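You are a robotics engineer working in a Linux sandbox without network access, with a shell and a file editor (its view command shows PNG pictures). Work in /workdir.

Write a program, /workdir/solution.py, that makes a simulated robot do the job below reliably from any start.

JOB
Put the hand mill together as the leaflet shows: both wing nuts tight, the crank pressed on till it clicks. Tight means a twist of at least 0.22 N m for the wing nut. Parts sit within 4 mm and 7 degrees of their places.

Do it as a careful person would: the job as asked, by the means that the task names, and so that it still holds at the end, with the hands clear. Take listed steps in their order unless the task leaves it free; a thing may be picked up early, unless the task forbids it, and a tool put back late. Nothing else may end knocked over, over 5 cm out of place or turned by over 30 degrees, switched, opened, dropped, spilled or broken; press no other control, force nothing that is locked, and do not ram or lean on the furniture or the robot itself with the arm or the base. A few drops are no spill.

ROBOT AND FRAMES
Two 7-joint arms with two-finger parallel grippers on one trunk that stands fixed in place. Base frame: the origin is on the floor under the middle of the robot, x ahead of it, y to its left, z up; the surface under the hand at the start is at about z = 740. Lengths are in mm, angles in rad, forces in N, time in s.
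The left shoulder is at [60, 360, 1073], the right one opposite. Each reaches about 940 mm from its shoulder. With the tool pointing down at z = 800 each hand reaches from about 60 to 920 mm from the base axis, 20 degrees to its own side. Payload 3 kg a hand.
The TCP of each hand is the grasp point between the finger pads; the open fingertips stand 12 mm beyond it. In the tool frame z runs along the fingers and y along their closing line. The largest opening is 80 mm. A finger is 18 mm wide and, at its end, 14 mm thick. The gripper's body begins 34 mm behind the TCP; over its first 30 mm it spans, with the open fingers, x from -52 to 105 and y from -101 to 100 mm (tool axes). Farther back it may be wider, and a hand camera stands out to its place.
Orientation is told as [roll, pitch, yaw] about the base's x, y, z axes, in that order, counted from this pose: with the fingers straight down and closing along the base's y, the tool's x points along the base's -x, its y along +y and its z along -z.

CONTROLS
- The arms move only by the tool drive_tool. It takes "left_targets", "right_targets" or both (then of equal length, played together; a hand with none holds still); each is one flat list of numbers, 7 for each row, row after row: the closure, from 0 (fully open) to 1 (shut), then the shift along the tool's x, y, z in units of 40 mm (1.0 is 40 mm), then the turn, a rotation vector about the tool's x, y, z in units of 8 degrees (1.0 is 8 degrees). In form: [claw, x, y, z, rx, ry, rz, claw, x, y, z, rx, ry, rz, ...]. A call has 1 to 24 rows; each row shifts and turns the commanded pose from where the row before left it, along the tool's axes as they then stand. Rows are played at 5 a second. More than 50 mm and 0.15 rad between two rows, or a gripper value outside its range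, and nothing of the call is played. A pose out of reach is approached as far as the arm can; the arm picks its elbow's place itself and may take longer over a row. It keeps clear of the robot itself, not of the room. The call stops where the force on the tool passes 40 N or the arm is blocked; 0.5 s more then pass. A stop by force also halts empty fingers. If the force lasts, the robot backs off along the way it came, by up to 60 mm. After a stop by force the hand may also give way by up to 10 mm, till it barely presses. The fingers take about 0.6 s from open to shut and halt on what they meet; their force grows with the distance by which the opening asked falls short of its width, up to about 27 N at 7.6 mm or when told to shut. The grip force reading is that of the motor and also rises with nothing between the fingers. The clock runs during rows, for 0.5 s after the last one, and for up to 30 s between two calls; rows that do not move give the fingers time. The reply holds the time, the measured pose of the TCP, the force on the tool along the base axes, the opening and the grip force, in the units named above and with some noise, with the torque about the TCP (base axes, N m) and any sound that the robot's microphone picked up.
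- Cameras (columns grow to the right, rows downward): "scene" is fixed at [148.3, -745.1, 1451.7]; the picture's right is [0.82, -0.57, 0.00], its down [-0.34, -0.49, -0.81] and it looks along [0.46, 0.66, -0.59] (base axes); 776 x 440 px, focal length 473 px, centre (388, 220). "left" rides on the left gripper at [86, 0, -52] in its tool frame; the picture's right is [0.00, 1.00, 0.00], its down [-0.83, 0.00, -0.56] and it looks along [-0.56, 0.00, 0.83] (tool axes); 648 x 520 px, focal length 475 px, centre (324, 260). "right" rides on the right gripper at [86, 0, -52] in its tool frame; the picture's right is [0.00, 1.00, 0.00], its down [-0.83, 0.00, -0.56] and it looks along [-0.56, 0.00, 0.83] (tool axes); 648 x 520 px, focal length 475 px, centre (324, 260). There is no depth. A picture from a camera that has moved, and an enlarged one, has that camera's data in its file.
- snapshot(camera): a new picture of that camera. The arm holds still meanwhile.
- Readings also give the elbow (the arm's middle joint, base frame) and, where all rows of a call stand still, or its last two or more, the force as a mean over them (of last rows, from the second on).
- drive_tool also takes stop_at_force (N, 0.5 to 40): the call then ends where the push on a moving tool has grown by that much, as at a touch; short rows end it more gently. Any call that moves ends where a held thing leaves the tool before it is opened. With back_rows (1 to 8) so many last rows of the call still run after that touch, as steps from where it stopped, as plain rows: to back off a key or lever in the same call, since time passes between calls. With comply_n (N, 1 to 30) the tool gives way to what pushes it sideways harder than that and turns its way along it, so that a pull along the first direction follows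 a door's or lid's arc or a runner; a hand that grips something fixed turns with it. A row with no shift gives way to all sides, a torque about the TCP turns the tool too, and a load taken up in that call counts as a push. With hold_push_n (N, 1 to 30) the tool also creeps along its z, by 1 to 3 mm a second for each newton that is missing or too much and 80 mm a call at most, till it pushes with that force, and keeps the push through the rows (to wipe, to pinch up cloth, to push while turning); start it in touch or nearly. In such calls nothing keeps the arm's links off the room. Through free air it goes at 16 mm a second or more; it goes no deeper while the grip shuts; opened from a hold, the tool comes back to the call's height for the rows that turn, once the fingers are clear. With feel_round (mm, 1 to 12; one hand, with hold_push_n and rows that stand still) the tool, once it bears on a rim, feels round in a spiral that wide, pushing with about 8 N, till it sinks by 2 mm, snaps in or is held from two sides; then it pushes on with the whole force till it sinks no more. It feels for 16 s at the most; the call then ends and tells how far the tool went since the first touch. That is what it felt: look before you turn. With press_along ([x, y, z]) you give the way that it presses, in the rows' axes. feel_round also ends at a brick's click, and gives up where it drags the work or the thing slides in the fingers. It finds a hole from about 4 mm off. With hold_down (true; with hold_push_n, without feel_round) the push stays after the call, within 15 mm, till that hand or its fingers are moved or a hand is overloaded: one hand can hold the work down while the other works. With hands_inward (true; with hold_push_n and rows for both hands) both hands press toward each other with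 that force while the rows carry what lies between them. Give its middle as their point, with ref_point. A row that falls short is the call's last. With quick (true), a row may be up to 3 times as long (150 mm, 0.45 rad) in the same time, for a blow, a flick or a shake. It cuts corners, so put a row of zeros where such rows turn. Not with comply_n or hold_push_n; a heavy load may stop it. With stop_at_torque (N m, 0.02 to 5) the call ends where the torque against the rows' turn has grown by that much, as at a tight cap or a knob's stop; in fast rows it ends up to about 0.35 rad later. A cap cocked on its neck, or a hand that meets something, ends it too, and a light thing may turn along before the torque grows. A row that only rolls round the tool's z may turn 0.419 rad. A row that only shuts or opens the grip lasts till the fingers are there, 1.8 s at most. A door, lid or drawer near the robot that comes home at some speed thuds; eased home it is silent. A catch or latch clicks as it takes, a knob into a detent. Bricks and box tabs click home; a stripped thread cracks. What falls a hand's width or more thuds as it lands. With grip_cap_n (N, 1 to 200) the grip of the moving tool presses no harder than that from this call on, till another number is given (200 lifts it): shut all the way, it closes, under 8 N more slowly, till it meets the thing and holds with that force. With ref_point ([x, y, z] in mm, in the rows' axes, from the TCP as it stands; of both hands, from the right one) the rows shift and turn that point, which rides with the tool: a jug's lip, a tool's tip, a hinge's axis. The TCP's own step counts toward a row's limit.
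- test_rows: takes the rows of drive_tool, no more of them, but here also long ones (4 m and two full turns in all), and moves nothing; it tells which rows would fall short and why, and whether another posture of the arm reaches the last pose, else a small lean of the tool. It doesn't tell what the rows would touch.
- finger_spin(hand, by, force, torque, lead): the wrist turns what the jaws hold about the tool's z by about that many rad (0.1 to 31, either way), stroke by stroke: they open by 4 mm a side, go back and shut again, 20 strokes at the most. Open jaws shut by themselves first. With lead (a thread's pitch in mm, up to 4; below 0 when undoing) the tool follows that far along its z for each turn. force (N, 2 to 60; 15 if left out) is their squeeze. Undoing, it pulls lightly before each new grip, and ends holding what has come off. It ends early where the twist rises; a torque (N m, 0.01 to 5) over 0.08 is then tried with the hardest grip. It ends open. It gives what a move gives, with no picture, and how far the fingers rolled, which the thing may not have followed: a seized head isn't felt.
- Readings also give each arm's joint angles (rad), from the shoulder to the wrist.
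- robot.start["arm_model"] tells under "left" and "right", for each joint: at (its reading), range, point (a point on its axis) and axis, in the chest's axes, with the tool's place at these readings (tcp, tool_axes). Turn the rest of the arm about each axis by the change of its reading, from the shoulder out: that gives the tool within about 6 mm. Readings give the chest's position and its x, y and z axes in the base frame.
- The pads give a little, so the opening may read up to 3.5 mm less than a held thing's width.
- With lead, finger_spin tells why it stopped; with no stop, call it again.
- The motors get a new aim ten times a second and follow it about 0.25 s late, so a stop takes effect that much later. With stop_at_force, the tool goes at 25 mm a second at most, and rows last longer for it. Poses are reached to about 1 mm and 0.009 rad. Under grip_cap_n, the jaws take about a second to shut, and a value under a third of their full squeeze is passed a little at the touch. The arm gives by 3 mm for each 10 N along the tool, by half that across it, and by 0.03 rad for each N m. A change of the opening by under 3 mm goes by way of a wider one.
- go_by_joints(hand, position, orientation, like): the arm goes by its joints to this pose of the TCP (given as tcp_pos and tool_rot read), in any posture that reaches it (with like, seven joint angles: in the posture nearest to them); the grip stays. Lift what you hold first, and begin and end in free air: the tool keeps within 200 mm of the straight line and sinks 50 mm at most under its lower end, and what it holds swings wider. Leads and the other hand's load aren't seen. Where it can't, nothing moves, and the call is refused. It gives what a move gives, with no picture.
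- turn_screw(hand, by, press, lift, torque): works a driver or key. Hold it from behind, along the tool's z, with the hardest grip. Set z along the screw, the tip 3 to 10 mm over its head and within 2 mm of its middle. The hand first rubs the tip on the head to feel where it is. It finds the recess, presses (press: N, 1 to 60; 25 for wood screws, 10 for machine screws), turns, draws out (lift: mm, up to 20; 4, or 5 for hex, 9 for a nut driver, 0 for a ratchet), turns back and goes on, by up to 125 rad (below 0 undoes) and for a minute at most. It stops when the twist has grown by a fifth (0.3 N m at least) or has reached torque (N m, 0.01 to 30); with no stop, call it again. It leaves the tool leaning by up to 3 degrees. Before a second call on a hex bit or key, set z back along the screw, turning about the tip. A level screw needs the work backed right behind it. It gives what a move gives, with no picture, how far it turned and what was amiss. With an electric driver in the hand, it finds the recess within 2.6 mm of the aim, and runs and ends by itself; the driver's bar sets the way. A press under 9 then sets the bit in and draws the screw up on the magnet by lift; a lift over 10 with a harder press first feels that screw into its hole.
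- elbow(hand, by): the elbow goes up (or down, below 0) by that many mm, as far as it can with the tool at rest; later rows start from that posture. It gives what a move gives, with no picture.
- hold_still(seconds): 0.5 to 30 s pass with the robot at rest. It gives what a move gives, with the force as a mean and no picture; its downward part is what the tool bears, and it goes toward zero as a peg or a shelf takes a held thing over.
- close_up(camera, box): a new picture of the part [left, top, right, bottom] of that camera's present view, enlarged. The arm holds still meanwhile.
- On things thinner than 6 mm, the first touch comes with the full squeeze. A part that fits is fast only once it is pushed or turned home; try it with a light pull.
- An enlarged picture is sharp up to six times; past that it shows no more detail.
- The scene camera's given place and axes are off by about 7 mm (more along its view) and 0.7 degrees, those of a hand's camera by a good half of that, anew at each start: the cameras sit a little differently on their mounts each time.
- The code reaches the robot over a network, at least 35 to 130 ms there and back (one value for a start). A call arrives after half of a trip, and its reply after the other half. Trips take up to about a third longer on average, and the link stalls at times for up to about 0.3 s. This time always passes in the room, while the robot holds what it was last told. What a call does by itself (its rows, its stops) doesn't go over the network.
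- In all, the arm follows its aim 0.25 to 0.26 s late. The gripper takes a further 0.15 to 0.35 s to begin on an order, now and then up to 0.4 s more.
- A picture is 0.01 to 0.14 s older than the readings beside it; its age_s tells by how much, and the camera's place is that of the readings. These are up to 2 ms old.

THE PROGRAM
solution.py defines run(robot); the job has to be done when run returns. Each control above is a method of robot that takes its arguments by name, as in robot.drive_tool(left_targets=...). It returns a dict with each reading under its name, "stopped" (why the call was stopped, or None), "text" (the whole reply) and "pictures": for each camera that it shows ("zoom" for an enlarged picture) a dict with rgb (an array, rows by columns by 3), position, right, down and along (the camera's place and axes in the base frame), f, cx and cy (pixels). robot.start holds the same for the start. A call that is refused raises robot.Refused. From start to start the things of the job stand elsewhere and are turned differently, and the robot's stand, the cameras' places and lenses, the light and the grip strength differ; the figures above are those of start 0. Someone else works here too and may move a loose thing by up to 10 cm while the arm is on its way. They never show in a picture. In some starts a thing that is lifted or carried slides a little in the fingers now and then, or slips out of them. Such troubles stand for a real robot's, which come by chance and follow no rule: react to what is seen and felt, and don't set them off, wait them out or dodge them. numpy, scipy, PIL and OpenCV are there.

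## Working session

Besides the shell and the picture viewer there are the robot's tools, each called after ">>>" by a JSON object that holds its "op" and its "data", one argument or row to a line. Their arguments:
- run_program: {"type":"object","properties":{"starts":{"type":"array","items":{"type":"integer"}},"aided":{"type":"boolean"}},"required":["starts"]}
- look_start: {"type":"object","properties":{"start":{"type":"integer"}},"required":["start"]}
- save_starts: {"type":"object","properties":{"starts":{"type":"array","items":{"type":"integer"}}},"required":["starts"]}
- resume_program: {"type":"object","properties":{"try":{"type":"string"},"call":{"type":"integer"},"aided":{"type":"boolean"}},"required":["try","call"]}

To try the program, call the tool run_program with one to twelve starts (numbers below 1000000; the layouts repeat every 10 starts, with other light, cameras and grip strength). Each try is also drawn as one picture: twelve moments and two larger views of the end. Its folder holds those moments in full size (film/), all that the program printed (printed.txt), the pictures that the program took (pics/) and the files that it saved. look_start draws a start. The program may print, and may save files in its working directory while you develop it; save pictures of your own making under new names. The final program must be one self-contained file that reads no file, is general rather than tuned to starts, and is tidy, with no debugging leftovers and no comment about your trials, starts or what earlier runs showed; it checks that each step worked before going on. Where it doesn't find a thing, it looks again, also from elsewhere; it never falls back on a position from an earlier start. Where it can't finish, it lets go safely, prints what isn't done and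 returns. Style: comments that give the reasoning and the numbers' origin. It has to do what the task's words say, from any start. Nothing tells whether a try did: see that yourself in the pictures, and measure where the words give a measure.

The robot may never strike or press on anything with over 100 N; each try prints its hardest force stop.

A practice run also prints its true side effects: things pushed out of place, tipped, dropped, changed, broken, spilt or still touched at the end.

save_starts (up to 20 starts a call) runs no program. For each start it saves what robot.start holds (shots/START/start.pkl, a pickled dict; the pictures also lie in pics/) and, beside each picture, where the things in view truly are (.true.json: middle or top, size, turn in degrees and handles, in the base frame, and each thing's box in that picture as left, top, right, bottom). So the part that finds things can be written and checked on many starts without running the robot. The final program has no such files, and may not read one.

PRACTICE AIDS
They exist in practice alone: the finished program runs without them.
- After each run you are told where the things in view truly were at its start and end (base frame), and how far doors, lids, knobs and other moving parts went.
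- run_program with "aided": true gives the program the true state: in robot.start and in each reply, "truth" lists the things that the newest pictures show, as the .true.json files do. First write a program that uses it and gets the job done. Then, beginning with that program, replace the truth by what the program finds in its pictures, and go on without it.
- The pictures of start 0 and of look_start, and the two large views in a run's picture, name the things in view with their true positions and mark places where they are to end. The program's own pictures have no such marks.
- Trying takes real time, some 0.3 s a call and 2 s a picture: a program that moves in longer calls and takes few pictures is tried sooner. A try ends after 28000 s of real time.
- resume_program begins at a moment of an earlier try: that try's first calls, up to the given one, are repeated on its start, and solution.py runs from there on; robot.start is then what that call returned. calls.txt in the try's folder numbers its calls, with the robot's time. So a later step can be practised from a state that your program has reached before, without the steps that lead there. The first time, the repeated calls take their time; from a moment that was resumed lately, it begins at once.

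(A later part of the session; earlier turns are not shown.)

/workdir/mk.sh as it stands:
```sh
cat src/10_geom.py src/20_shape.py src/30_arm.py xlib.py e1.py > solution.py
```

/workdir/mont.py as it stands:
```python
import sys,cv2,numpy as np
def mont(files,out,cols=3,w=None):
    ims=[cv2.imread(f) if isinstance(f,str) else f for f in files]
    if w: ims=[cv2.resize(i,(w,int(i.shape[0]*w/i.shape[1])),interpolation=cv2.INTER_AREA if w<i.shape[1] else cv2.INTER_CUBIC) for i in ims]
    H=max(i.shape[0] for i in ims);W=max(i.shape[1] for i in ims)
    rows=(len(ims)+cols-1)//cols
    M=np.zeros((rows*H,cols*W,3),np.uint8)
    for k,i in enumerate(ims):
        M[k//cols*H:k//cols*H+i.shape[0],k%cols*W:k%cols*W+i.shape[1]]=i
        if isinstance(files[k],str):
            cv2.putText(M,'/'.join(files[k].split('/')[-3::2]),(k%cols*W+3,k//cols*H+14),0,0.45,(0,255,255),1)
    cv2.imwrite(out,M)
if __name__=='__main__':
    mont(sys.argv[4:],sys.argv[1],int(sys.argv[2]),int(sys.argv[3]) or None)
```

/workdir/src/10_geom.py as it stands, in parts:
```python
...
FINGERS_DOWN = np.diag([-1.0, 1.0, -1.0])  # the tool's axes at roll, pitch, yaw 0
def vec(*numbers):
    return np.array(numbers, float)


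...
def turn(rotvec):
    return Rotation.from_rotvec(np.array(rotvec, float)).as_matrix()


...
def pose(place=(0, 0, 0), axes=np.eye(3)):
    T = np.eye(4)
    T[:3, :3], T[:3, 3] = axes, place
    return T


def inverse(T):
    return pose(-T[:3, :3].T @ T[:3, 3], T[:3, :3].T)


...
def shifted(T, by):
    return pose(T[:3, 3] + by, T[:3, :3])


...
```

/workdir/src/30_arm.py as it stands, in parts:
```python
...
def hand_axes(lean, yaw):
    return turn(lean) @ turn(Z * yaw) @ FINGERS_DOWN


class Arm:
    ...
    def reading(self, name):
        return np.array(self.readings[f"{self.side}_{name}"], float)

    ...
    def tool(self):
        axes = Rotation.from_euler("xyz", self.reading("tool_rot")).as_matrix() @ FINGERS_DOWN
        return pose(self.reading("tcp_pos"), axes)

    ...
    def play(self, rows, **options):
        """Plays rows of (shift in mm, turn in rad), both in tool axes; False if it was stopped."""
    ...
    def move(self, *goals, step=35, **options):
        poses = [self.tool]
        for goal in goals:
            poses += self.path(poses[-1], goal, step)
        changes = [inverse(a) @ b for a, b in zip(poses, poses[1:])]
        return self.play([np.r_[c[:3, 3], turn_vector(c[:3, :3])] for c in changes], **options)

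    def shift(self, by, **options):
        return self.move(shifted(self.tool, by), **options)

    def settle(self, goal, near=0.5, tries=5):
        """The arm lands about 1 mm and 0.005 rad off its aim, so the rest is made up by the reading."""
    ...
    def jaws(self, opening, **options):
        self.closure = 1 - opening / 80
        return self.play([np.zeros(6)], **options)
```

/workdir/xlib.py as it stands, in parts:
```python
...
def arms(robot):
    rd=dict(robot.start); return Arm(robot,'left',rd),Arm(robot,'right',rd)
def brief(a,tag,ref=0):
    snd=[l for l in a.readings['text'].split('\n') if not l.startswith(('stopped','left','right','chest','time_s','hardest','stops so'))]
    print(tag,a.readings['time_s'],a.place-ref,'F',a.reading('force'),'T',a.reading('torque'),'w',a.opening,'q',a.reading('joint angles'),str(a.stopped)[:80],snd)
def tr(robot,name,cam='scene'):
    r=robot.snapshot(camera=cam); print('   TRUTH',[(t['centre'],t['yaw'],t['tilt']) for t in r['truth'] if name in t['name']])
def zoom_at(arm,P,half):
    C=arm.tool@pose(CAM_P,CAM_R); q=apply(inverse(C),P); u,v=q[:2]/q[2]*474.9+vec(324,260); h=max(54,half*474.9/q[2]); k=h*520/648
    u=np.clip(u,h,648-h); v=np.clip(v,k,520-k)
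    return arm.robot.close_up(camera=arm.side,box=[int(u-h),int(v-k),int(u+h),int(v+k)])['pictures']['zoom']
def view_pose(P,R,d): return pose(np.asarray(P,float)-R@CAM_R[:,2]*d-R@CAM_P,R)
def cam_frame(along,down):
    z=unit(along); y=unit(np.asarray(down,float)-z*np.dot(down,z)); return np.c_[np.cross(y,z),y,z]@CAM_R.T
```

View /workdir/v/m1.png

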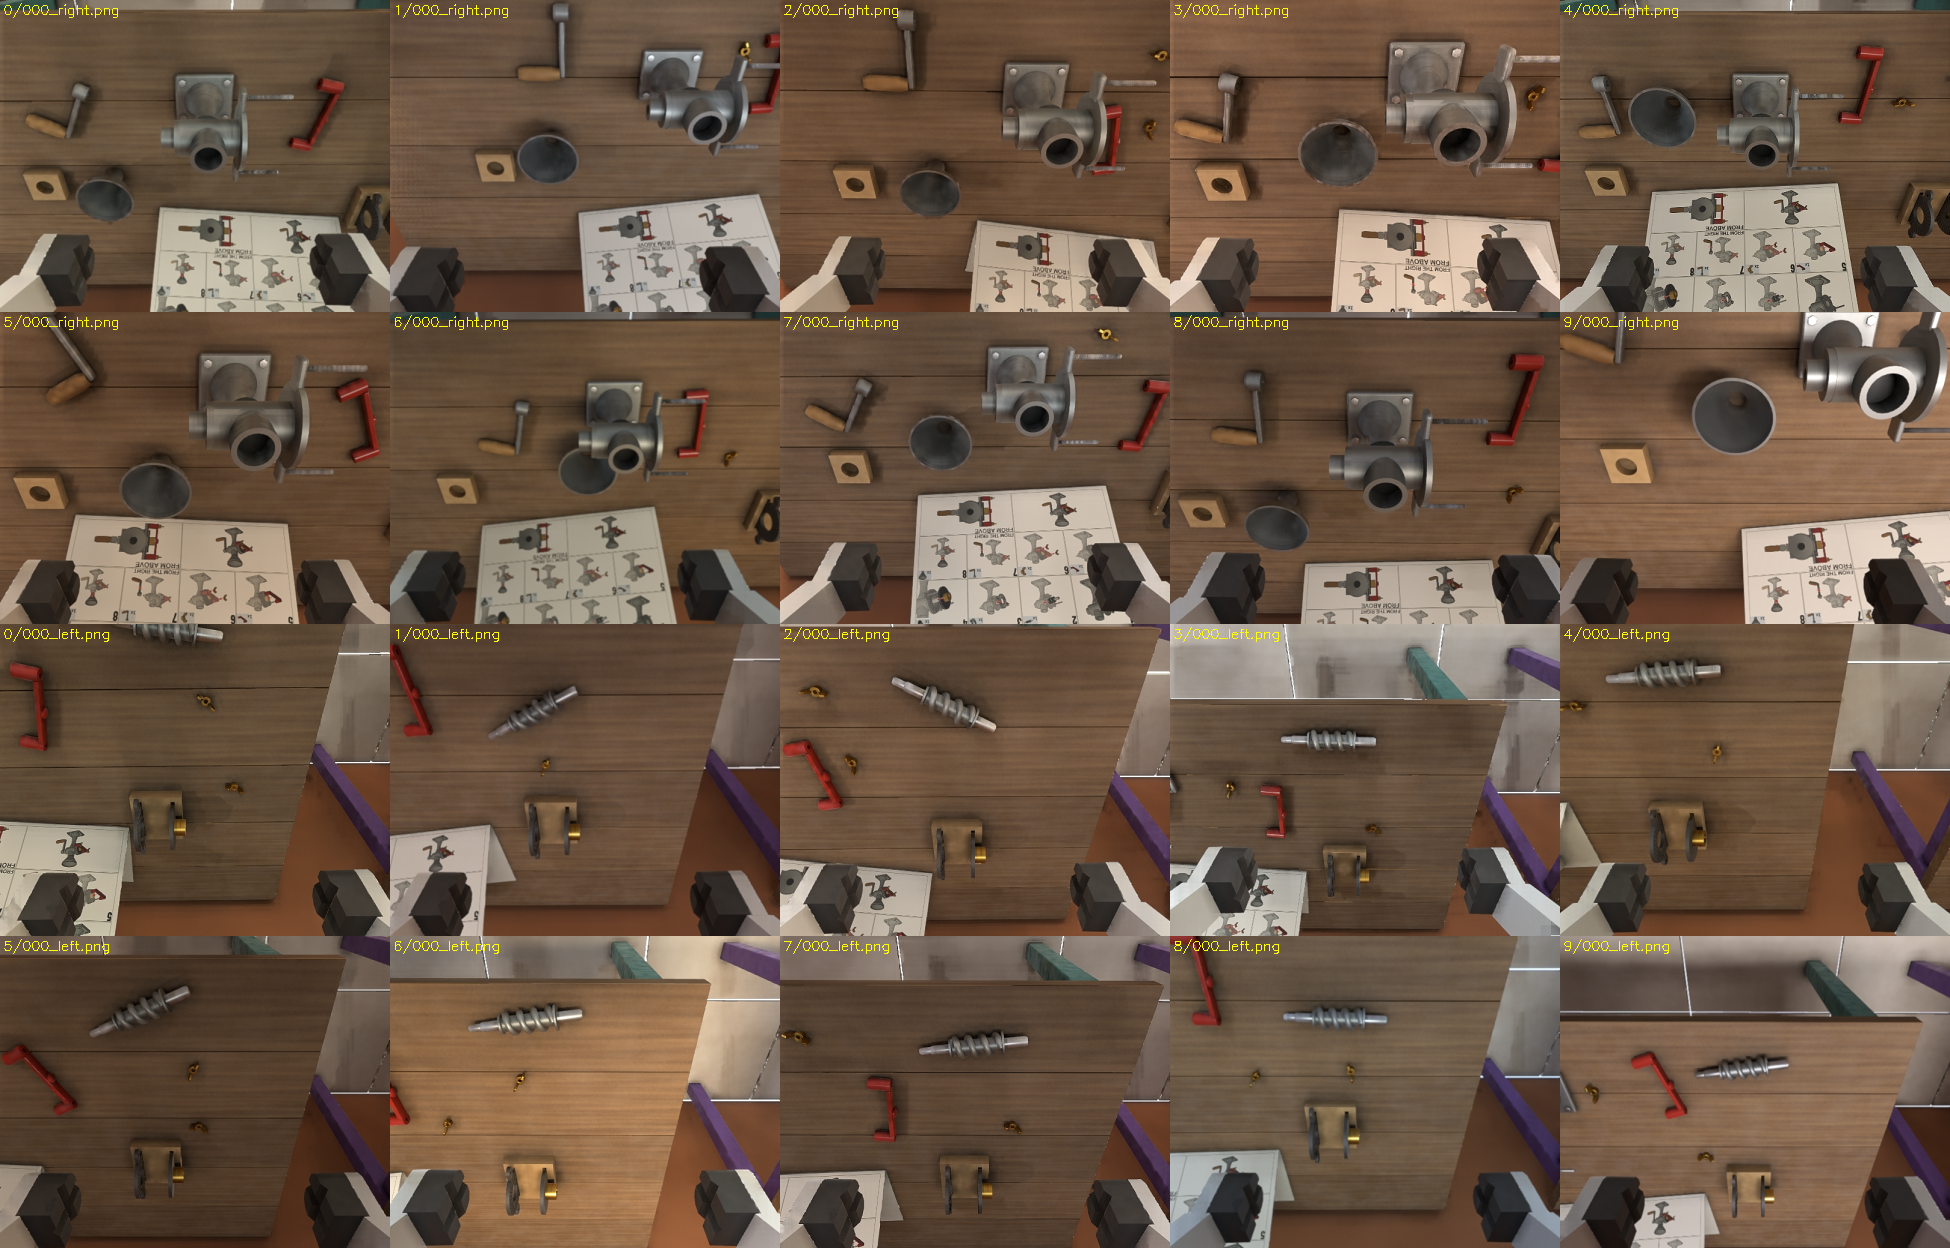

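```bash
cd /workdir && cat > e1.py <<'EOF'
def run(robot):
    L,Rr=arms(robot); L.closure=1
    L.jaws(50); L.shift(Y*80); L.shift(vec(0,60,120))
    obs=view_pose(M+vec(20,-140,0),cam_frame([0.45,-.5,-.75],[0,0,1]),380)
    L.move(obs); brief(L,'obs')
    H=vec(820,-364,790)
    for yaw,lean in ((0,0),(0.8,-0.5),(-0.6,-0.7)):
        R=turn(Z*yaw)@turn(Y*lean)@FINGERS_DOWN
        R=cam_frame(turn(Z*yaw)@vec(np.sin(-lean),0,-np.cos(lean)),turn(Z*yaw)@vec(1,0,1))
        Rr.move(view_pose(H,R,300)); brief(Rr,'hop'); zoom_at(Rr,H,80)
    C=pose(vec(637.9,-380.2,752.7),turn(Z*np.radians(-26.9)))
    G=C@pose(vec(95,-45,1),hand_axes(0*Z,np.pi/2))
    Rr.jaws(45); Rr.move(shifted(G,Z*150),shifted(G,Z*30)); Rr.move(G,step=10); Rr.settle(G); Rr.jaws(0); brief(Rr,'grip')
    hold=inverse(Rr.tool)@C
    robot.snapshot(camera='right')
    Rr.shift(Z*30,step=10); Rr.shift(Z*100); Rr.play([np.zeros(6)]*4); brief(Rr,'lift'); robot.snapshot(camera='right')
    goal=pose(M+vec(0,-145,0))@inverse(hold)
    Rr.move(shifted(goal,vec(0,-40,30)),goal); Rr.settle(goal); brief(Rr,'pre',M); robot.snapshot(camera='right'); robot.snapshot(camera='left'); zoom_at(L,M+vec(20,-140,0),90); zoom_at(L,M+vec(0,-135,0),30)
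    robot.snapshot(camera='scene')
EOF
sh mk.sh
```

```text
(no output)
```

>>> {"op": "resume_program", "data": {
  "try": "013_start0",
  "call": 277,
  "aided": true
}}

```text
start 0: the program ran to its end; ended at 399 s after 31 calls; force stops 0; side effects: mill crank is still touched; picture: runs/015_start0/film.png
truly, at the start (base frame, mm): mill auger middle [566.0, 243.0, 758.0], turned -13.0 degrees; eared grinding plate middle [910.0, 178.0, 787.0], turned 0.0 degrees; hubbed grinding plate middle [910.0, 253.0, 786.0], turned 121.0 degrees; mill bridge middle [684.0, 26.0, 750.0], turned 73.0 degrees; mill hopper middle [820.0, -364.0, 782.0], turned 80.0 degrees; wing nut middle [842.0, 361.0, 751.0], turned -107.0 degrees; wing nut middle [671.0, 304.0, 751.0], turned -131.0 degrees; mill crank middle [660.0, -440.0, 752.0], turned 153.0 degrees
truly, at the end (base frame, mm): mill auger middle [650.0, -179.0, 879.0], turned 174.0 degrees; eared grinding plate middle [650.0, -126.0, 879.0], turned 74.0 degrees; hubbed grinding plate middle [650.0, -109.0, 878.0], turned 15.0 degrees; mill bridge middle [650.0, -101.0, 879.0], turned -2.0 degrees; mill hopper middle [820.0, -364.0, 782.0], turned 80.0 degrees; mill crank middle [698.0, -318.0, 880.0], turned -180.0 degrees; leaflet middle [1027.0, -74.0, 873.0], turned -95.0 degrees
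obs 371.5 [ 560.6 -149.5 1122. ] F [ 0.2 -0.1  0.9] T [-0.03  0.03 -0.01] w 50.4 q [ 0.55  0.45  0.32  1.38 -0.15  1.2   0.04] None []
hop 374.3 [ 771.3 -322.  1027.5] F [-0.3 -0.3  1. ] T [-0.01 -0.02 -0.01] w 80.4 q [ 0.07  1.01 -0.19  0.59  0.31  1.9  -0.69] None []
hop 375.9 [ 775.  -409.8  994. ] F [-0.3 -0.3  0.1] T [ 0.04 -0.02  0.02] w 80.4 q [ 0.21  0.68 -0.38  1.3   0.17  1.26 -0.95] None []
hop 380.4 [ 734.4 -305.8  977.1] F [ 0.  -0.6  0.1] T [ 0.03 -0.01 -0.01] w 80.4 q [-0.18  0.45  0.31  1.73 -0.26  0.9   0.85] None []
grip 392.3 [ 702.7 -464.   753.7] F [ 0.3  0.4 -0.7] T [0.   0.03 0.02] w 23.5 q [-0.56  0.86  0.42  1.74 -0.54  0.65 -0.94] None []
lift 396.1 [ 700.9 -464.5  881.9] F [-0.5  0.  -0.6] T [-0.03 -0.07 -0.03] w 23.5 q [-0.64  0.61  0.53  1.81 -0.4   0.83 -1.01] None []
pre 398.8 [  95.8 -190.     1. ] F [ 0.2  0.4 -0.7] T [-0.02 -0.03 -0.02] w 23.5 q [-0.46  0.75  0.62  1.62 -0.52  0.93 -1.23] None []
```

```bash
cd /workdir && ls runs/015_start0/pics | tail -30; tail -5 runs/015_start0/calls.txt; python3 mont.py v/m1.png 4 480 $(ls runs/015_start0/pics/*.png | tail -10) runs/015_start0/film/11*
```

```text
330_zoom.json
330_zoom.png
332_zoom.json
332_zoom.png
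334_zoom.json
334_zoom.png
345_right.json
345_right.png
349_right.json
349_right.png
352_right.json
352_right.png
353_left.json
353_left.png
354_zoom.json
354_zoom.png
355_zoom.json
355_zoom.png
356_scene.json
356_scene.png
304 398.9 s snapshot
305 398.9 s snapshot
306 399.0 s close_up
307 399.1 s close_up
308 399.1 s snapshot
```

View /workdir/v/m1.png

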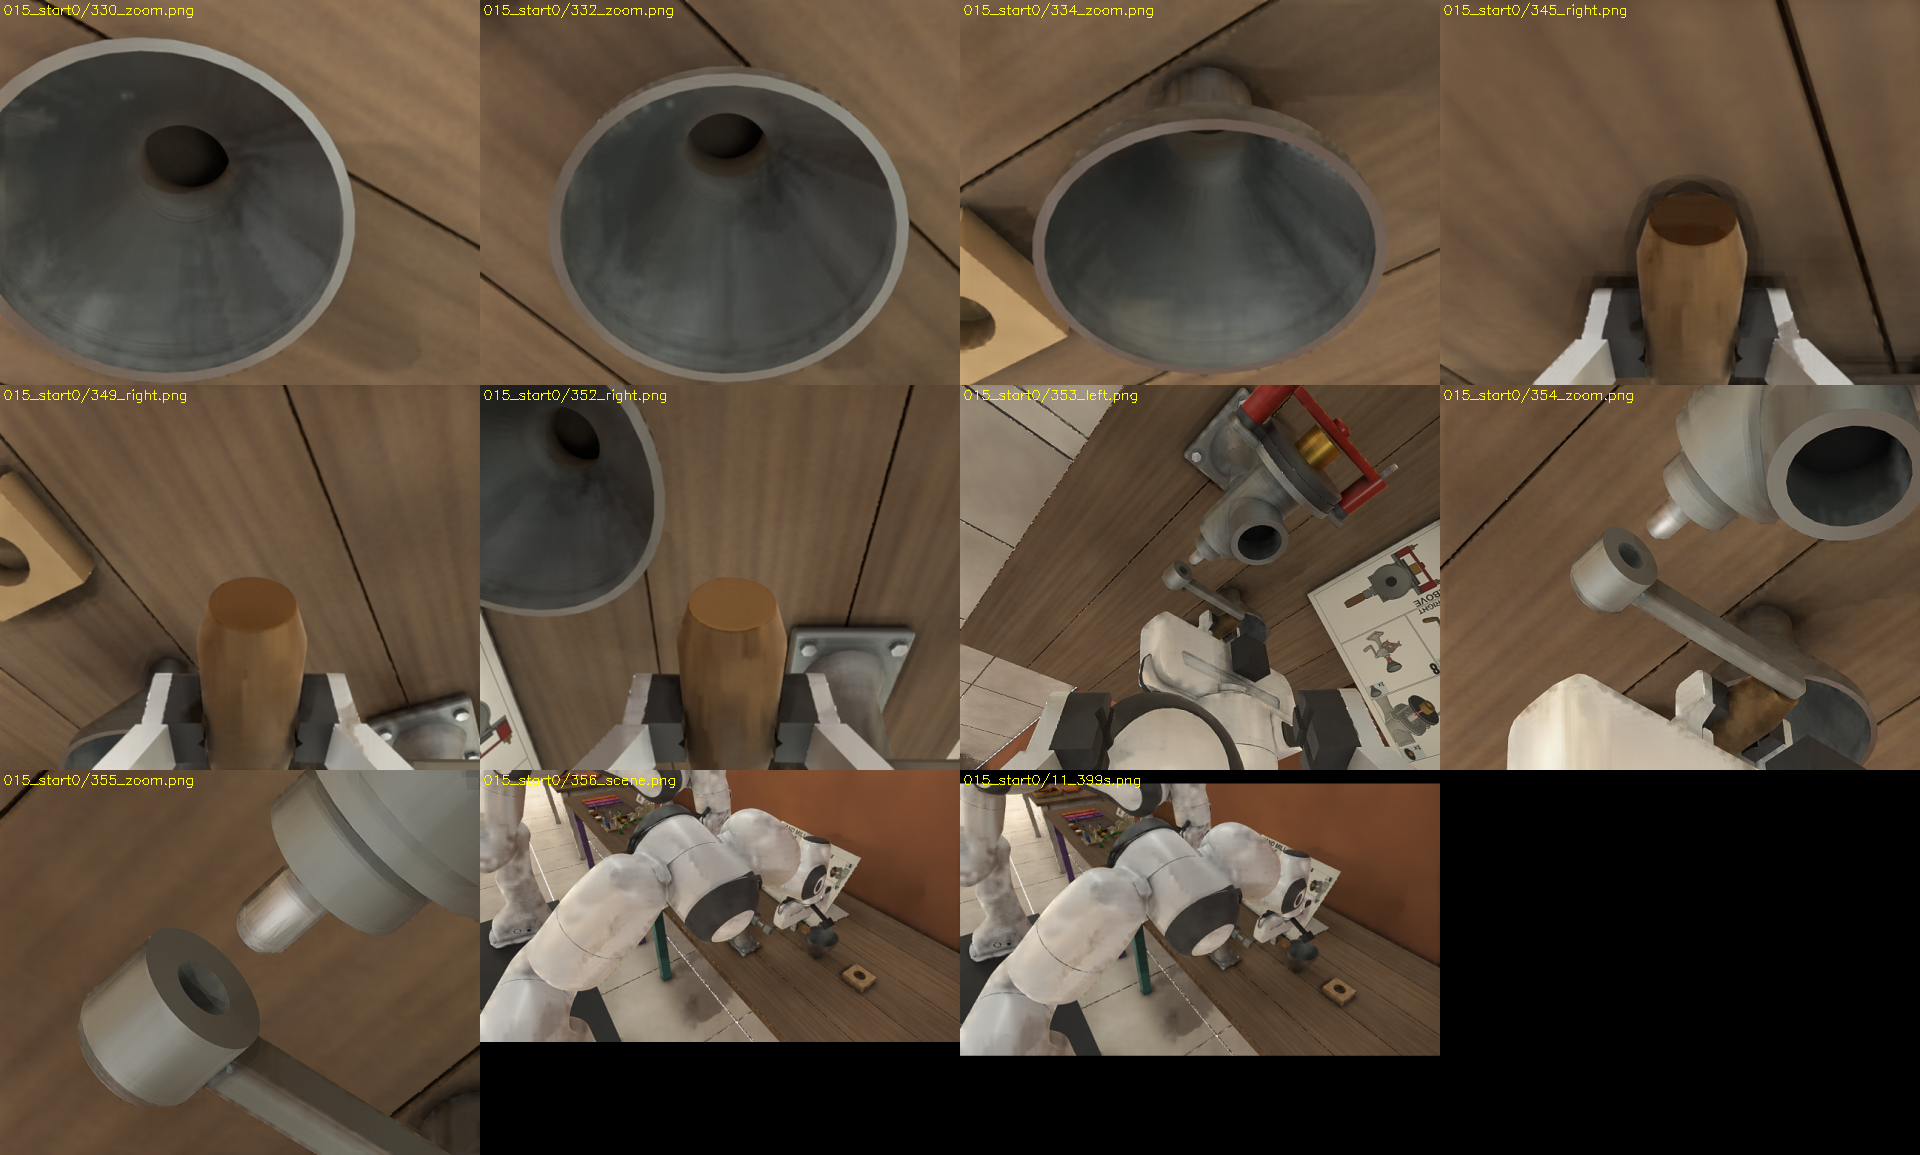

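```bash
cd /workdir && cat > e1.py <<'EOF'
def run(robot):
    L,Rr=arms(robot); Rr.closure=1
    T=Rr.tool; T[:3,3]=M+vec(95.0,-181,0.5); Rr.settle(T); zoom_at(L,M+vec(0,-130,0),30)
    for i in range(14):
        Rr.play([np.r_[Rr.tool[:3,:3].T@(Y*2.5),0,0,0]]+[np.zeros(6)]*3); brief(Rr,'push',M)
        if i%3==2: zoom_at(L,M+vec(0,-130,0),30)
        if Rr.reading('force')[1]<-25 or Rr.stopped: break
    tr(robot,'mill','left')
EOF
sh mk.sh
```

```text
(no output)
```

>>> {"op": "resume_program", "data": {
  "try": "015_start0",
  "call": 303,
  "aided": true
}}

```text
start 0: the program ran to its end; ended at 422 s after 25 calls; force stops 0; side effects: none; picture: runs/016_start0/film.png
truly, at the start (base frame, mm): mill auger middle [566.0, 243.0, 758.0], turned -13.0 degrees; eared grinding plate middle [910.0, 178.0, 787.0], turned 0.0 degrees; hubbed grinding plate middle [910.0, 253.0, 786.0], turned 121.0 degrees; mill bridge middle [684.0, 26.0, 750.0], turned 73.0 degrees; mill hopper middle [820.0, -364.0, 782.0], turned 80.0 degrees; wing nut middle [842.0, 361.0, 751.0], turned -107.0 degrees; wing nut middle [671.0, 304.0, 751.0], turned -131.0 degrees; mill crank middle [660.0, -440.0, 752.0], turned 153.0 degrees
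truly, at the end (base frame, mm): mill auger middle [650.0, -179.0, 879.0], turned 174.0 degrees; eared grinding plate middle [650.0, -126.0, 879.0], turned 74.0 degrees; hubbed grinding plate middle [650.0, -109.0, 878.0], turned 15.0 degrees; mill bridge middle [650.0, -101.0, 879.0], turned -2.0 degrees; mill hopper middle [820.0, -364.0, 782.0], turned 80.0 degrees; mill crank middle [642.0, -434.0, 752.0], turned 141.0 degrees; leaflet middle [1027.0, -74.0, 873.0], turned -95.0 degrees
push 403.7 [  95.7 -178.    -0.3] F [ 0.  -0.4 -1. ] T [ 0.02  0.03 -0.01] w 0.0 q [-0.42  0.75  0.6   1.62 -0.49  0.92 -1.22] None []
push 405.0 [  96.  -175.3   -0.2] F [0.3 0.6 0. ] T [-0.02  0.    0.  ] w 0.0 q [-0.42  0.75  0.6   1.62 -0.49  0.93 -1.22] None []
push 406.4 [  95.8 -173.4    0.9] F [-0.4  0.5  0.4] T [-0.04 -0.02  0.01] w 0.0 q [-0.42  0.75  0.6   1.62 -0.49  0.93 -1.21] None []
push 407.8 [  95.9 -171.2    0.6] F [ 0.   0.1 -0.1] T [-0.02 -0.02 -0.02] w 0.0 q [-0.41  0.75  0.6   1.62 -0.49  0.93 -1.21] None []
push 409.2 [  95.2 -168.     0.6] F [-1.6  0.3  0.2] T [ 0.02  0.03 -0.01] w 0.0 q [-0.41  0.75  0.6   1.62 -0.49  0.93 -1.21] None []
push 410.5 [  95.8 -165.7    0.6] F [-0.9  0.  -0.1] T [ 0.02  0.   -0.01] w 0.0 q [-0.41  0.75  0.6   1.62 -0.49  0.93 -1.2 ] None []
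push 411.9 [  95.2 -163.2    0.6] F [-0.1  0.2 -0.8] T [ 0.01 -0.03  0.02] w 0.0 q [-0.4   0.75  0.6   1.62 -0.49  0.93 -1.2 ] None []
push 413.3 [  95.5 -160.6    0.6] F [-0.2  0.  -0.2] T [0.03 0.   0.  ] w 0.0 q [-0.4   0.75  0.6   1.62 -0.49  0.93 -1.2 ] None []
push 414.7 [  95.5 -157.7    0.3] F [ 0.   0.5 -0.1] T [-0.02  0.    0.  ] w 0.0 q [-0.39  0.75  0.6   1.62 -0.49  0.93 -1.19] None []
push 416.1 [  96.1 -155.6    1.2] F [-0.8  0.6 -0.6] T [-0.02 -0.02 -0.01] w 0.0 q [-0.39  0.75  0.6   1.61 -0.49  0.93 -1.19] None []
push 417.5 [  95.3 -153.6    1.4] F [0.4 0.1 0.4] T [-0.02 -0.02  0.  ] w 0.0 q [-0.39  0.75  0.6   1.61 -0.49  0.93 -1.19] None []
push 418.8 [  94.8 -150.3    0.6] F [-0.7  0.3  0.3] T [-0.01  0.01  0.03] w 0.0 q [-0.38  0.75  0.6   1.62 -0.49  0.93 -1.18] None []
push 420.2 [  95.3 -147.7    1.4] F [-0.6 -1.3 -0.7] T [-0.01 -0.02  0.02] w 0.0 q [-0.38  0.75  0.6   1.61 -0.49  0.93 -1.18] None []
push 421.6 [  94.8 -145.2    1.4] F [-0.6  0.8 -0.5] T [0.02 0.   0.  ] w 0.0 q [-0.38  0.75  0.6   1.61 -0.49  0.93 -1.17] None []
   TRUTH [([650.0, -179.0, 879.0], 174.0, 90), ([650.0, -101.0, 879.0], -2.0, 90), ([820.0, -364.0, 782.0], 80.0, 0), ([642.0, -434.0, 752.0], 141.0, 90)]
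```

```bash
cd /workdir && ls runs/016_start0/film runs/016_start0/pics | tail -60 | tr '\n' ' '; sed -n 275,305p runs/016_start0/calls.txt | cut -c1-200; sed -n 275,305p runs/015_start0/calls.txt | cut -c1-200;  python3 mont.py v/m1.png 4 480 $(ls runs/016_start0/pics/*.png | tail -12)
```

```text
runs/016_start0/film: 00_363s.png 01_363s.png 02_386s.png 03_386s.png 04_386s.png 05_386s.png 06_408s.png 07_408s.png 08_408s.png 09_408s.png 10_422s.png 11_422s.png  runs/016_start0/pics: 358_zoom.json 358_zoom.png 362_zoom.json 362_zoom.png 367_zoom.json 367_zoom.png 371_zoom.json 371_zoom.png 375_zoom.json 375_zoom.png 378_left.json 378_left.png 275 361.8 s hold_still
276 362.6 s drive_tool
277 363.7 s hold_still
278 365.6 s drive_tool
279 366.8 s drive_tool
280 368.2 s drive_tool
281 371.5 s drive_tool
282 374.3 s drive_tool
283 374.3 s close_up
284 375.9 s drive_tool
285 376.0 s close_up
286 380.4 s drive_tool
287 380.4 s close_up
288 381.6 s drive_tool
289 386.2 s drive_tool
290 387.3 s drive_tool
291 388.1 s drive_tool
292 388.9 s drive_tool
293 389.6 s drive_tool
294 390.4 s drive_tool
295 391.1 s drive_tool
296 392.3 s drive_tool
297 392.4 s snapshot
298 393.5 s drive_tool
299 394.7 s drive_tool
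300 395.5 s drive_tool
301 395.6 s snapshot
302 397.5 s drive_tool
303 398.3 s drive_tool
304 399.2 s drive_tool
305 399.9 s drive_tool
275 361.8 s hold_still
276 362.6 s drive_tool
277 363.7 s hold_still
278 365.6 s drive_tool
279 366.8 s drive_tool
280 368.2 s drive_tool
281 371.5 s drive_tool
282 374.3 s drive_tool
283 374.3 s close_up
284 375.9 s drive_tool
285 376.0 s close_up
286 380.4 s drive_tool
287 380.4 s close_up
288 381.6 s drive_tool
289 386.2 s drive_tool
290 387.3 s drive_tool
291 388.1 s drive_tool
292 388.9 s drive_tool
293 389.6 s drive_tool
294 390.4 s drive_tool
295 391.1 s drive_tool
296 392.3 s drive_tool
297 392.4 s snapshot
298 393.5 s drive_tool
299 394.7 s drive_tool
300 396.1 s drive_tool
301 396.1 s snapshot
302 398.1 s drive_tool
303 398.8 s drive_tool
304 398.9 s snapshot
305 398.9 s snapshot
```

View /workdir/v/m1.png

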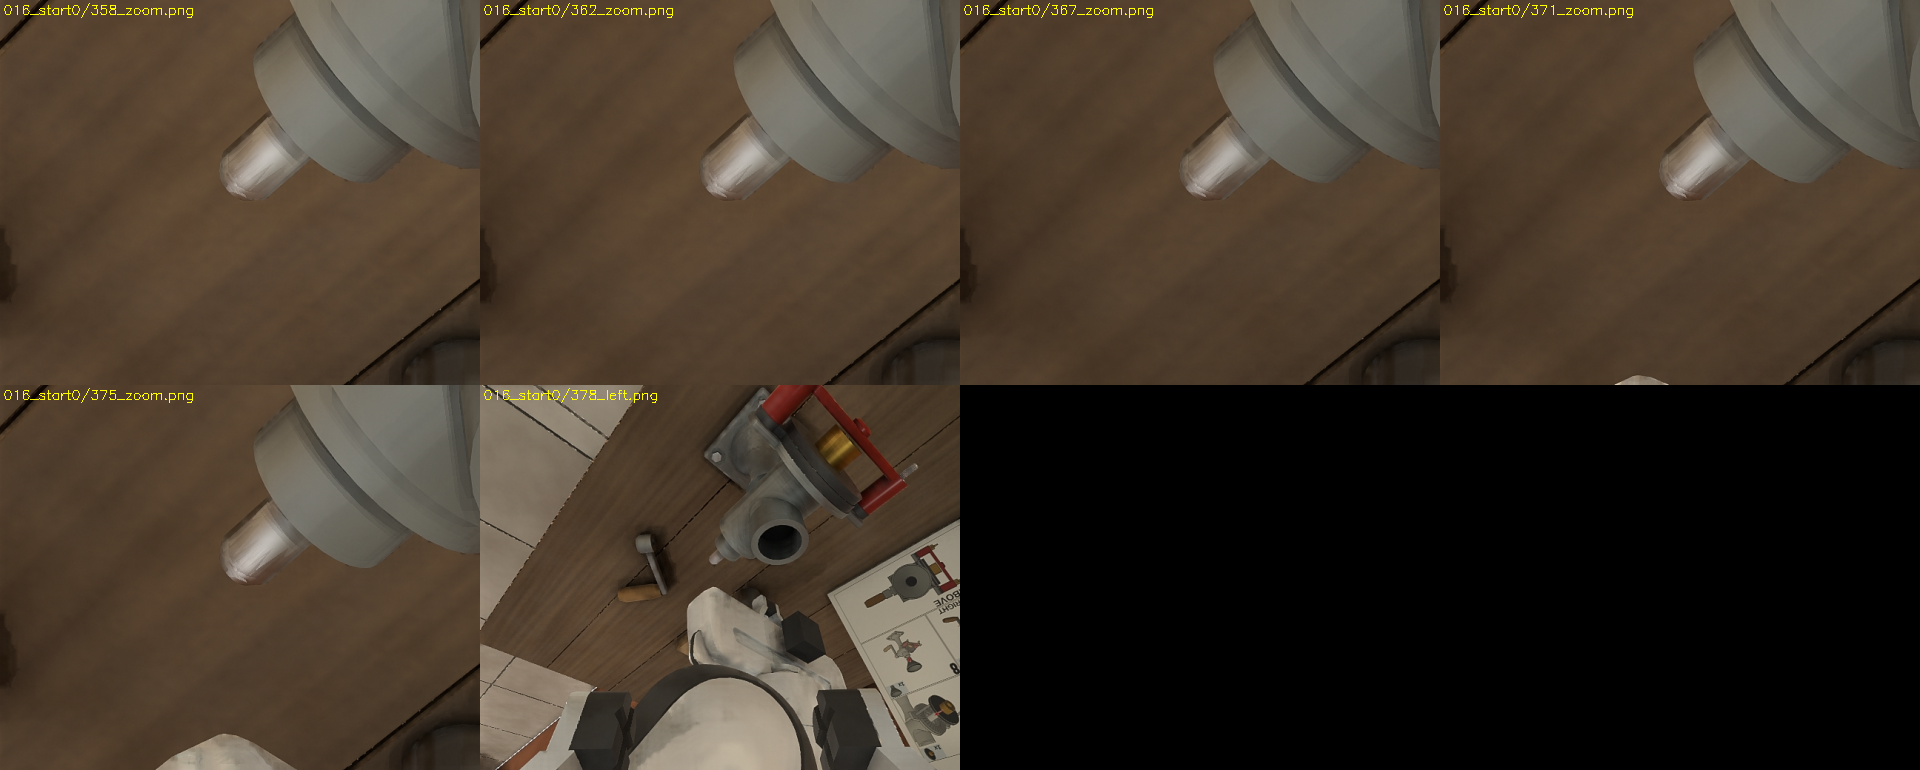

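```bash
cd /workdir && cat > e1.py <<'EOF'
def run(robot):
    L,Rr=arms(robot)
    Rr.jaws(45)
    C=pose(vec(637.9,-380.2,752.7),turn(Z*np.radians(-26.9)))
    G=C@pose(vec(95,-45,1),hand_axes(0*Z,np.pi/2))
    Rr.jaws(45); Rr.move(shifted(G,Z*150),shifted(G,Z*30)); Rr.move(G,step=10); Rr.settle(G); Rr.jaws(0); brief(Rr,'grip')
    hold=inverse(Rr.tool)@C
    Rr.shift(Z*30,step=10); brief(Rr,'lift'); Rr.shift(Z*100,step=20); brief(Rr,'lift'); print(Rr.readings['text'])
    if Rr.opening<10: return
    goal=pose(M+vec(0,-145,0))@inverse(hold)
    Rr.move(shifted(goal,vec(0,-40,30)),goal); Rr.settle(goal); brief(Rr,'pre',M)
    T=Rr.tool; T[:3,3]=M+vec(95.0,-181,0.5); Rr.settle(T); zoom_at(L,M+vec(0,-130,0),30)
    for i in range(14):
        Rr.play([np.r_[Rr.tool[:3,:3].T@(Y*2.5),0,0,0]]+[np.zeros(6)]*3); brief(Rr,'push',M)
        if i%3==2: zoom_at(L,M+vec(0,-130,0),30)
        if Rr.reading('force')[1]<-25 or Rr.stopped: break
    tr(robot,'mill','left')
EOF
sh mk.sh
```

```text
(no output)
```

>>> {"op": "resume_program", "data": {
  "try": "015_start0",
  "call": 287,
  "aided": true
}}

```text
start 0: the program ran to its end; ended at 424 s after 41 calls; force stops 0; side effects: mill crank is still touched; picture: runs/017_start0/film.png
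truly, at the start (base frame, mm): mill auger middle [566.0, 243.0, 758.0], turned -13.0 degrees; eared grinding plate middle [910.0, 178.0, 787.0], turned 0.0 degrees; hubbed grinding plate middle [910.0, 253.0, 786.0], turned 121.0 degrees; mill bridge middle [684.0, 26.0, 750.0], turned 73.0 degrees; mill hopper middle [820.0, -364.0, 782.0], turned 80.0 degrees; wing nut middle [842.0, 361.0, 751.0], turned -107.0 degrees; wing nut middle [671.0, 304.0, 751.0], turned -131.0 degrees; mill crank middle [660.0, -440.0, 752.0], turned 153.0 degrees
truly, at the end (base frame, mm): eared grinding plate middle [650.0, -126.0, 879.0], turned 83.0 degrees; hubbed grinding plate middle [649.0, -107.0, 878.0], turned 134.0 degrees; mill bridge middle [650.0, -101.0, 879.0], turned 70.0 degrees; mill hopper middle [820.0, -364.0, 782.0], turned 80.0 degrees; mill crank middle [698.0, -283.0, 880.0], turned -179.0 degrees; leaflet middle [1027.0, -74.0, 873.0], turned -95.0 degrees
ight_joint angles: [-0.649, 0.609, 0.545, 1.805, -0.403, 0.84, -1.018]
right_elbow: [275.7, -472.4, 1291.7]
right joints allow a turn about the tool's z of: [3.84, -2.967]
chest position: [0.2, -0.1, 1073.1]
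chest axes: [[1.0, 0.0, -0.0002], [0.0, 1.0, 0.0001], [0.0002, -0.0001, 1.0]]
pre 402.2 [  95.7 -189.4    1.4] F [ 0.   0.5 -1.7] T [-0.02 -0.02  0.03] w 23.6 q [-0.46  0.76  0.63  1.62 -0.52  0.94 -1.22] None []
push 406.0 [  94.7 -177.6    0.5] F [ 0.   0.4 -1.1] T [-0.02 -0.04  0.01] w 23.6 q [-0.45  0.76  0.63  1.62 -0.52  0.94 -1.21] None []
push 407.3 [  94.9 -175.5    0.1] F [ 0.6  0.1 -0.9] T [ 0.   -0.05  0.  ] w 23.6 q [-0.44  0.76  0.63  1.62 -0.52  0.94 -1.2 ] None []
push 408.7 [  94.4 -172.8    0.6] F [-0.5 -0.3 -0.8] T [-0.01 -0.05 -0.01] w 23.6 q [-0.44  0.76  0.63  1.62 -0.52  0.94 -1.2 ] None []
push 410.1 [  94.7 -170.5    0.4] F [-0.4  0.8 -0.8] T [-0.01 -0.04  0.  ] w 23.6 q [-0.43  0.76  0.63  1.62 -0.52  0.94 -1.2 ] None []
push 411.4 [  94.4 -167.8    0.8] F [-0.4  0.3 -1.3] T [ 0.01 -0.08  0.04] w 23.6 q [-0.43  0.76  0.63  1.62 -0.52  0.94 -1.19] None []
push 412.8 [  94.1 -164.8    1.3] F [ 0.8  0.1 -1.3] T [-0.03 -0.1  -0.03] w 23.6 q [-0.43  0.76  0.63  1.62 -0.52  0.94 -1.19] None []
push 414.2 [  94.3 -162.9    0.5] F [-0.1  0.4 -1.7] T [ 0.   -0.03  0.  ] w 23.6 q [-0.42  0.76  0.63  1.62 -0.52  0.94 -1.19] None []
push 415.6 [  94.6 -160.7    1.4] F [-0.3 -0.1 -2. ] T [-0.01 -0.11 -0.01] w 23.6 q [-0.42  0.76  0.63  1.61 -0.52  0.94 -1.18] None []
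push 417.2 [  94.5 -159.5    1.2] F [ 0.2 -1.3 -1.5] T [-0.01 -0.06  0.1 ] w 23.6 q [-0.41  0.76  0.63  1.62 -0.52  0.94 -1.18] None []
push 418.6 [  94.2 -156.3    0.9] F [ 0.3 -2.3 -1. ] T [-0.01  0.04  0.23] w 23.6 q [-0.41  0.76  0.63  1.62 -0.52  0.94 -1.18] None []
push 419.9 [  95.1 -154.6    1.3] F [ 3.5 -4.8 -2.8] T [-0.01 -0.03  0.11] w 23.6 q [-0.41  0.76  0.63  1.61 -0.52  0.94 -1.17] None ['heard: snap']
push 421.3 [  95.2 -154.4    1.3] F [  4. -10.  -1.] T [-0.01 -0.08  0.25] w 23.6 q [-0.41  0.76  0.63  1.61 -0.52  0.94 -1.17] None []
push 422.7 [  96.1 -153.9    2. ] F [  2.1 -11.1  -1.7] T [-0.03 -0.08  0.31] w 23.6 q [-0.4   0.76  0.63  1.61 -0.53  0.95 -1.17] None []
push 424.1 [  96.2 -153.7    2. ] F [  2.1 -14.9  -1.1] T [ 0.01 -0.04  0.32] w 23.6 q [-0.4   0.76  0.63  1.61 -0.53  0.95 -1.17] None []
   TRUTH [([650.0, -176.0, 879.0], 161.0, 90), ([650.0, -101.0, 879.0], 70.0, 90), ([820.0, -364.0, 782.0], 80.0, 0), ([698.0, -283.0, 880.0], -179.0, 90)]
```

```bash
cd /workdir; tail -12 runs/017_start0/calls.txt; head -30 runs/017_start0/printed.txt | cut -c1-200; python3 mont.py v/m1.png 3 560 $(ls runs/017_start0/pics/*.png | tail -6)
```

```text
317 412.9 s close_up
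318 414.2 s drive_tool
319 415.6 s drive_tool
320 417.2 s drive_tool
321 417.2 s close_up
322 418.6 s drive_tool
323 419.9 s drive_tool
324 421.3 s drive_tool
325 421.4 s close_up
326 422.7 s drive_tool
327 424.1 s drive_tool
328 424.1 s snapshot
grip 393.7 [ 702.7 -463.5  754.2] F [0.9 0.8 0.6] T [-0.02 -0.01  0.04] w 23.6 q [-0.57  0.86  0.43  1.74 -0.54  0.66 -0.94] None []
lift 394.9 [ 701.4 -463.   784. ] F [-0.1  0.4 -1. ] T [-0.05 -0.01 -0.04] w 23.6 q [-0.59  0.8   0.46  1.77 -0.51  0.69 -0.95] None []
lift 396.4 [ 702.1 -463.9  885.3] F [-0.3 -0.6 -1.6] T [-0.03 -0.03  0.01] w 23.6 q [-0.65  0.61  0.55  1.8  -0.4   0.84 -1.02] None []
time_s: 396.4
left_tcp_pos: [560.6, -150.3, 1121.2]
left_tool_rot: [0.001, -0.138, -0.84]
left_force: [0.1, -0.6, -0.5]
left_torque: [0.02, -0.01, 0.02]
left_opening: 50.1
left_grasp_force: 0.1
left_joint angles: [0.55, 0.445, 0.316, 1.382, -0.145, 1.199, 0.033]
left_elbow: [221.2, 231.0, 1321.6]
right_tcp_pos: [702.1, -463.9, 885.3]
right_tool_rot: [0.002, -0.005, 1.105]
right_force: [-0.3, -0.6, -1.6]
right_torque: [-0.03, -0.03, 0.01]
right_opening: 23.6
right_grasp_force: 27.3
right_joint angles: [-0.649, 0.609, 0.545, 1.805, -0.403, 0.84, -1.018]
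right_elbow: [275.7, -472.4, 1291.7]
right joints allow a turn about the tool's z of: [3.84, -2.967]
chest position: [0.2, -0.1, 1073.1]
chest axes: [[1.0, 0.0, -0.0002], [0.0, 1.0, 0.0001], [0.0002, -0.0001, 1.0]]
pre 402.2 [  95.7 -189.4    1.4] F [ 0.   0.5 -1.7] T [-0.02 -0.02  0.03] w 23.6 q [-0.46  0.76  0.63  1.62 -0.52  0.94 -1.22] None []
push 406.0 [  94.7 -177.6    0.5] F [ 0.   0.4 -1.1] T [-0.02 -0.04  0.01] w 23.6 q [-0.45  0.76  0.63  1.62 -0.52  0.94 -1.21] None []
push 407.3 [  94.9 -175.5    0.1] F [ 0.6  0.1 -0.9] T [ 0.   -0.05  0.  ] w 23.6 q [-0.44  0.76  0.63  1.62 -0.52  0.94 -1.2 ] None []
push 408.7 [  94.4 -172.8    0.6] F [-0.5 -0.3 -0.8] T [-0.01 -0.05 -0.01] w 23.6 q [-0.44  0.76  0.63  1.62 -0.52  0.94 -1.2 ] None []
push 410.1 [  94.7 -170.5    0.4] F [-0.4  0.8 -0.8] T [-0.01 -0.04  0.  ] w 23.6 q [-0.43  0.76  0.63  1.62 -0.52  0.94 -1.2 ] None []
push 411.4 [  94.4 -167.8    0.8] F [-0.4  0.3 -1.3] T [ 0.01 -0.08  0.04] w 23.6 q [-0.43  0.76  0.63  1.62 -0.52  0.94 -1.19] None []
push 412.8 [  94.1 -164.8    1.3] F [ 0.8  0.1 -1.3] T [-0.03 -0.1  -0.03] w 23.6 q [-0.43  0.76  0.63  1.62 -0.52  0.94 -1.19] None []
```

View /workdir/v/m1.png

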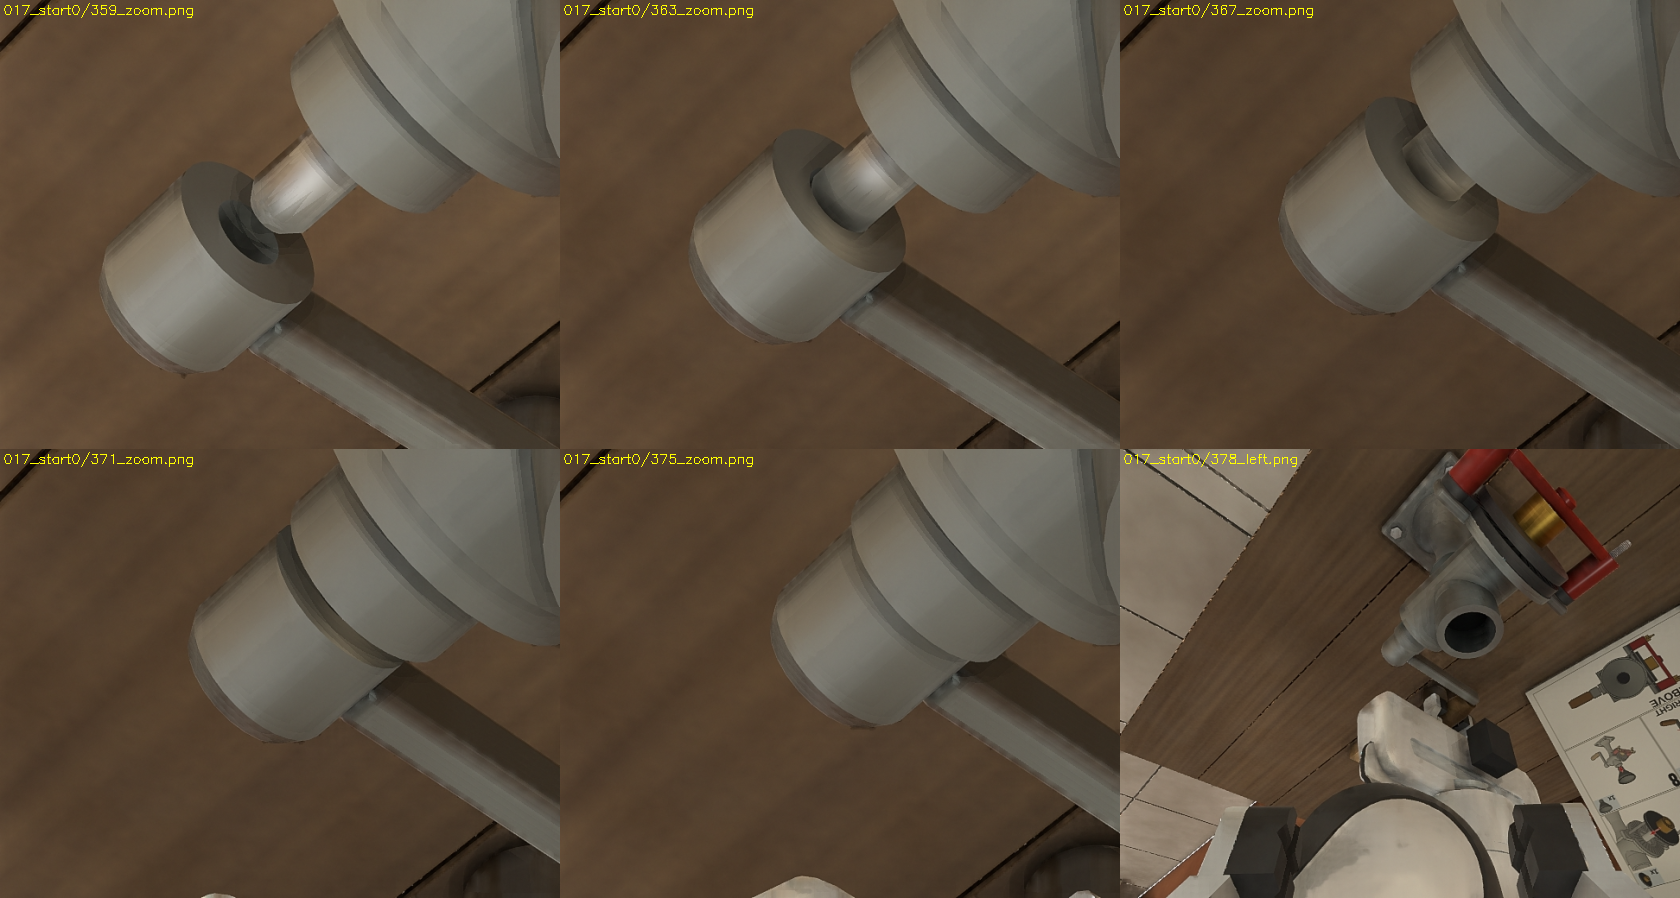

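```bash
cd /workdir && cat > e1.py <<'EOF'
def run(robot):
    L,Rr=arms(robot); Rr.closure=1; brief(Rr,'st',M)
    for i in range(9):
        Rr.play([np.r_[Rr.tool[:3,:3].T@(-Y*2),0,0,0]]+[np.zeros(6)]*3); brief(Rr,'pull',M)
        if Rr.reading('force')[1]>5 or Rr.stopped: break
    tr(robot,'','left'); zoom_at(L,M+vec(0,-130,0),30); zoom_at(L,M+vec(0,20,0),50)
    Rr.play([np.r_[Rr.tool[:3,:3].T@(Y*2),0,0,0]]+[np.zeros(6)]*3); brief(Rr,'relax',M)
    Rr.jaws(45); brief(Rr,'open',M);  tr(robot,'crank','left')
    Rr.shift(Z*60); tr(robot,'crank','left')
    for i in range(3): robot.hold_still(seconds=1); tr(robot,'crank','left')
    robot.hold_still(seconds=10); tr(robot,'','left')
EOF
sh mk.sh
```

```text
(no output)
```

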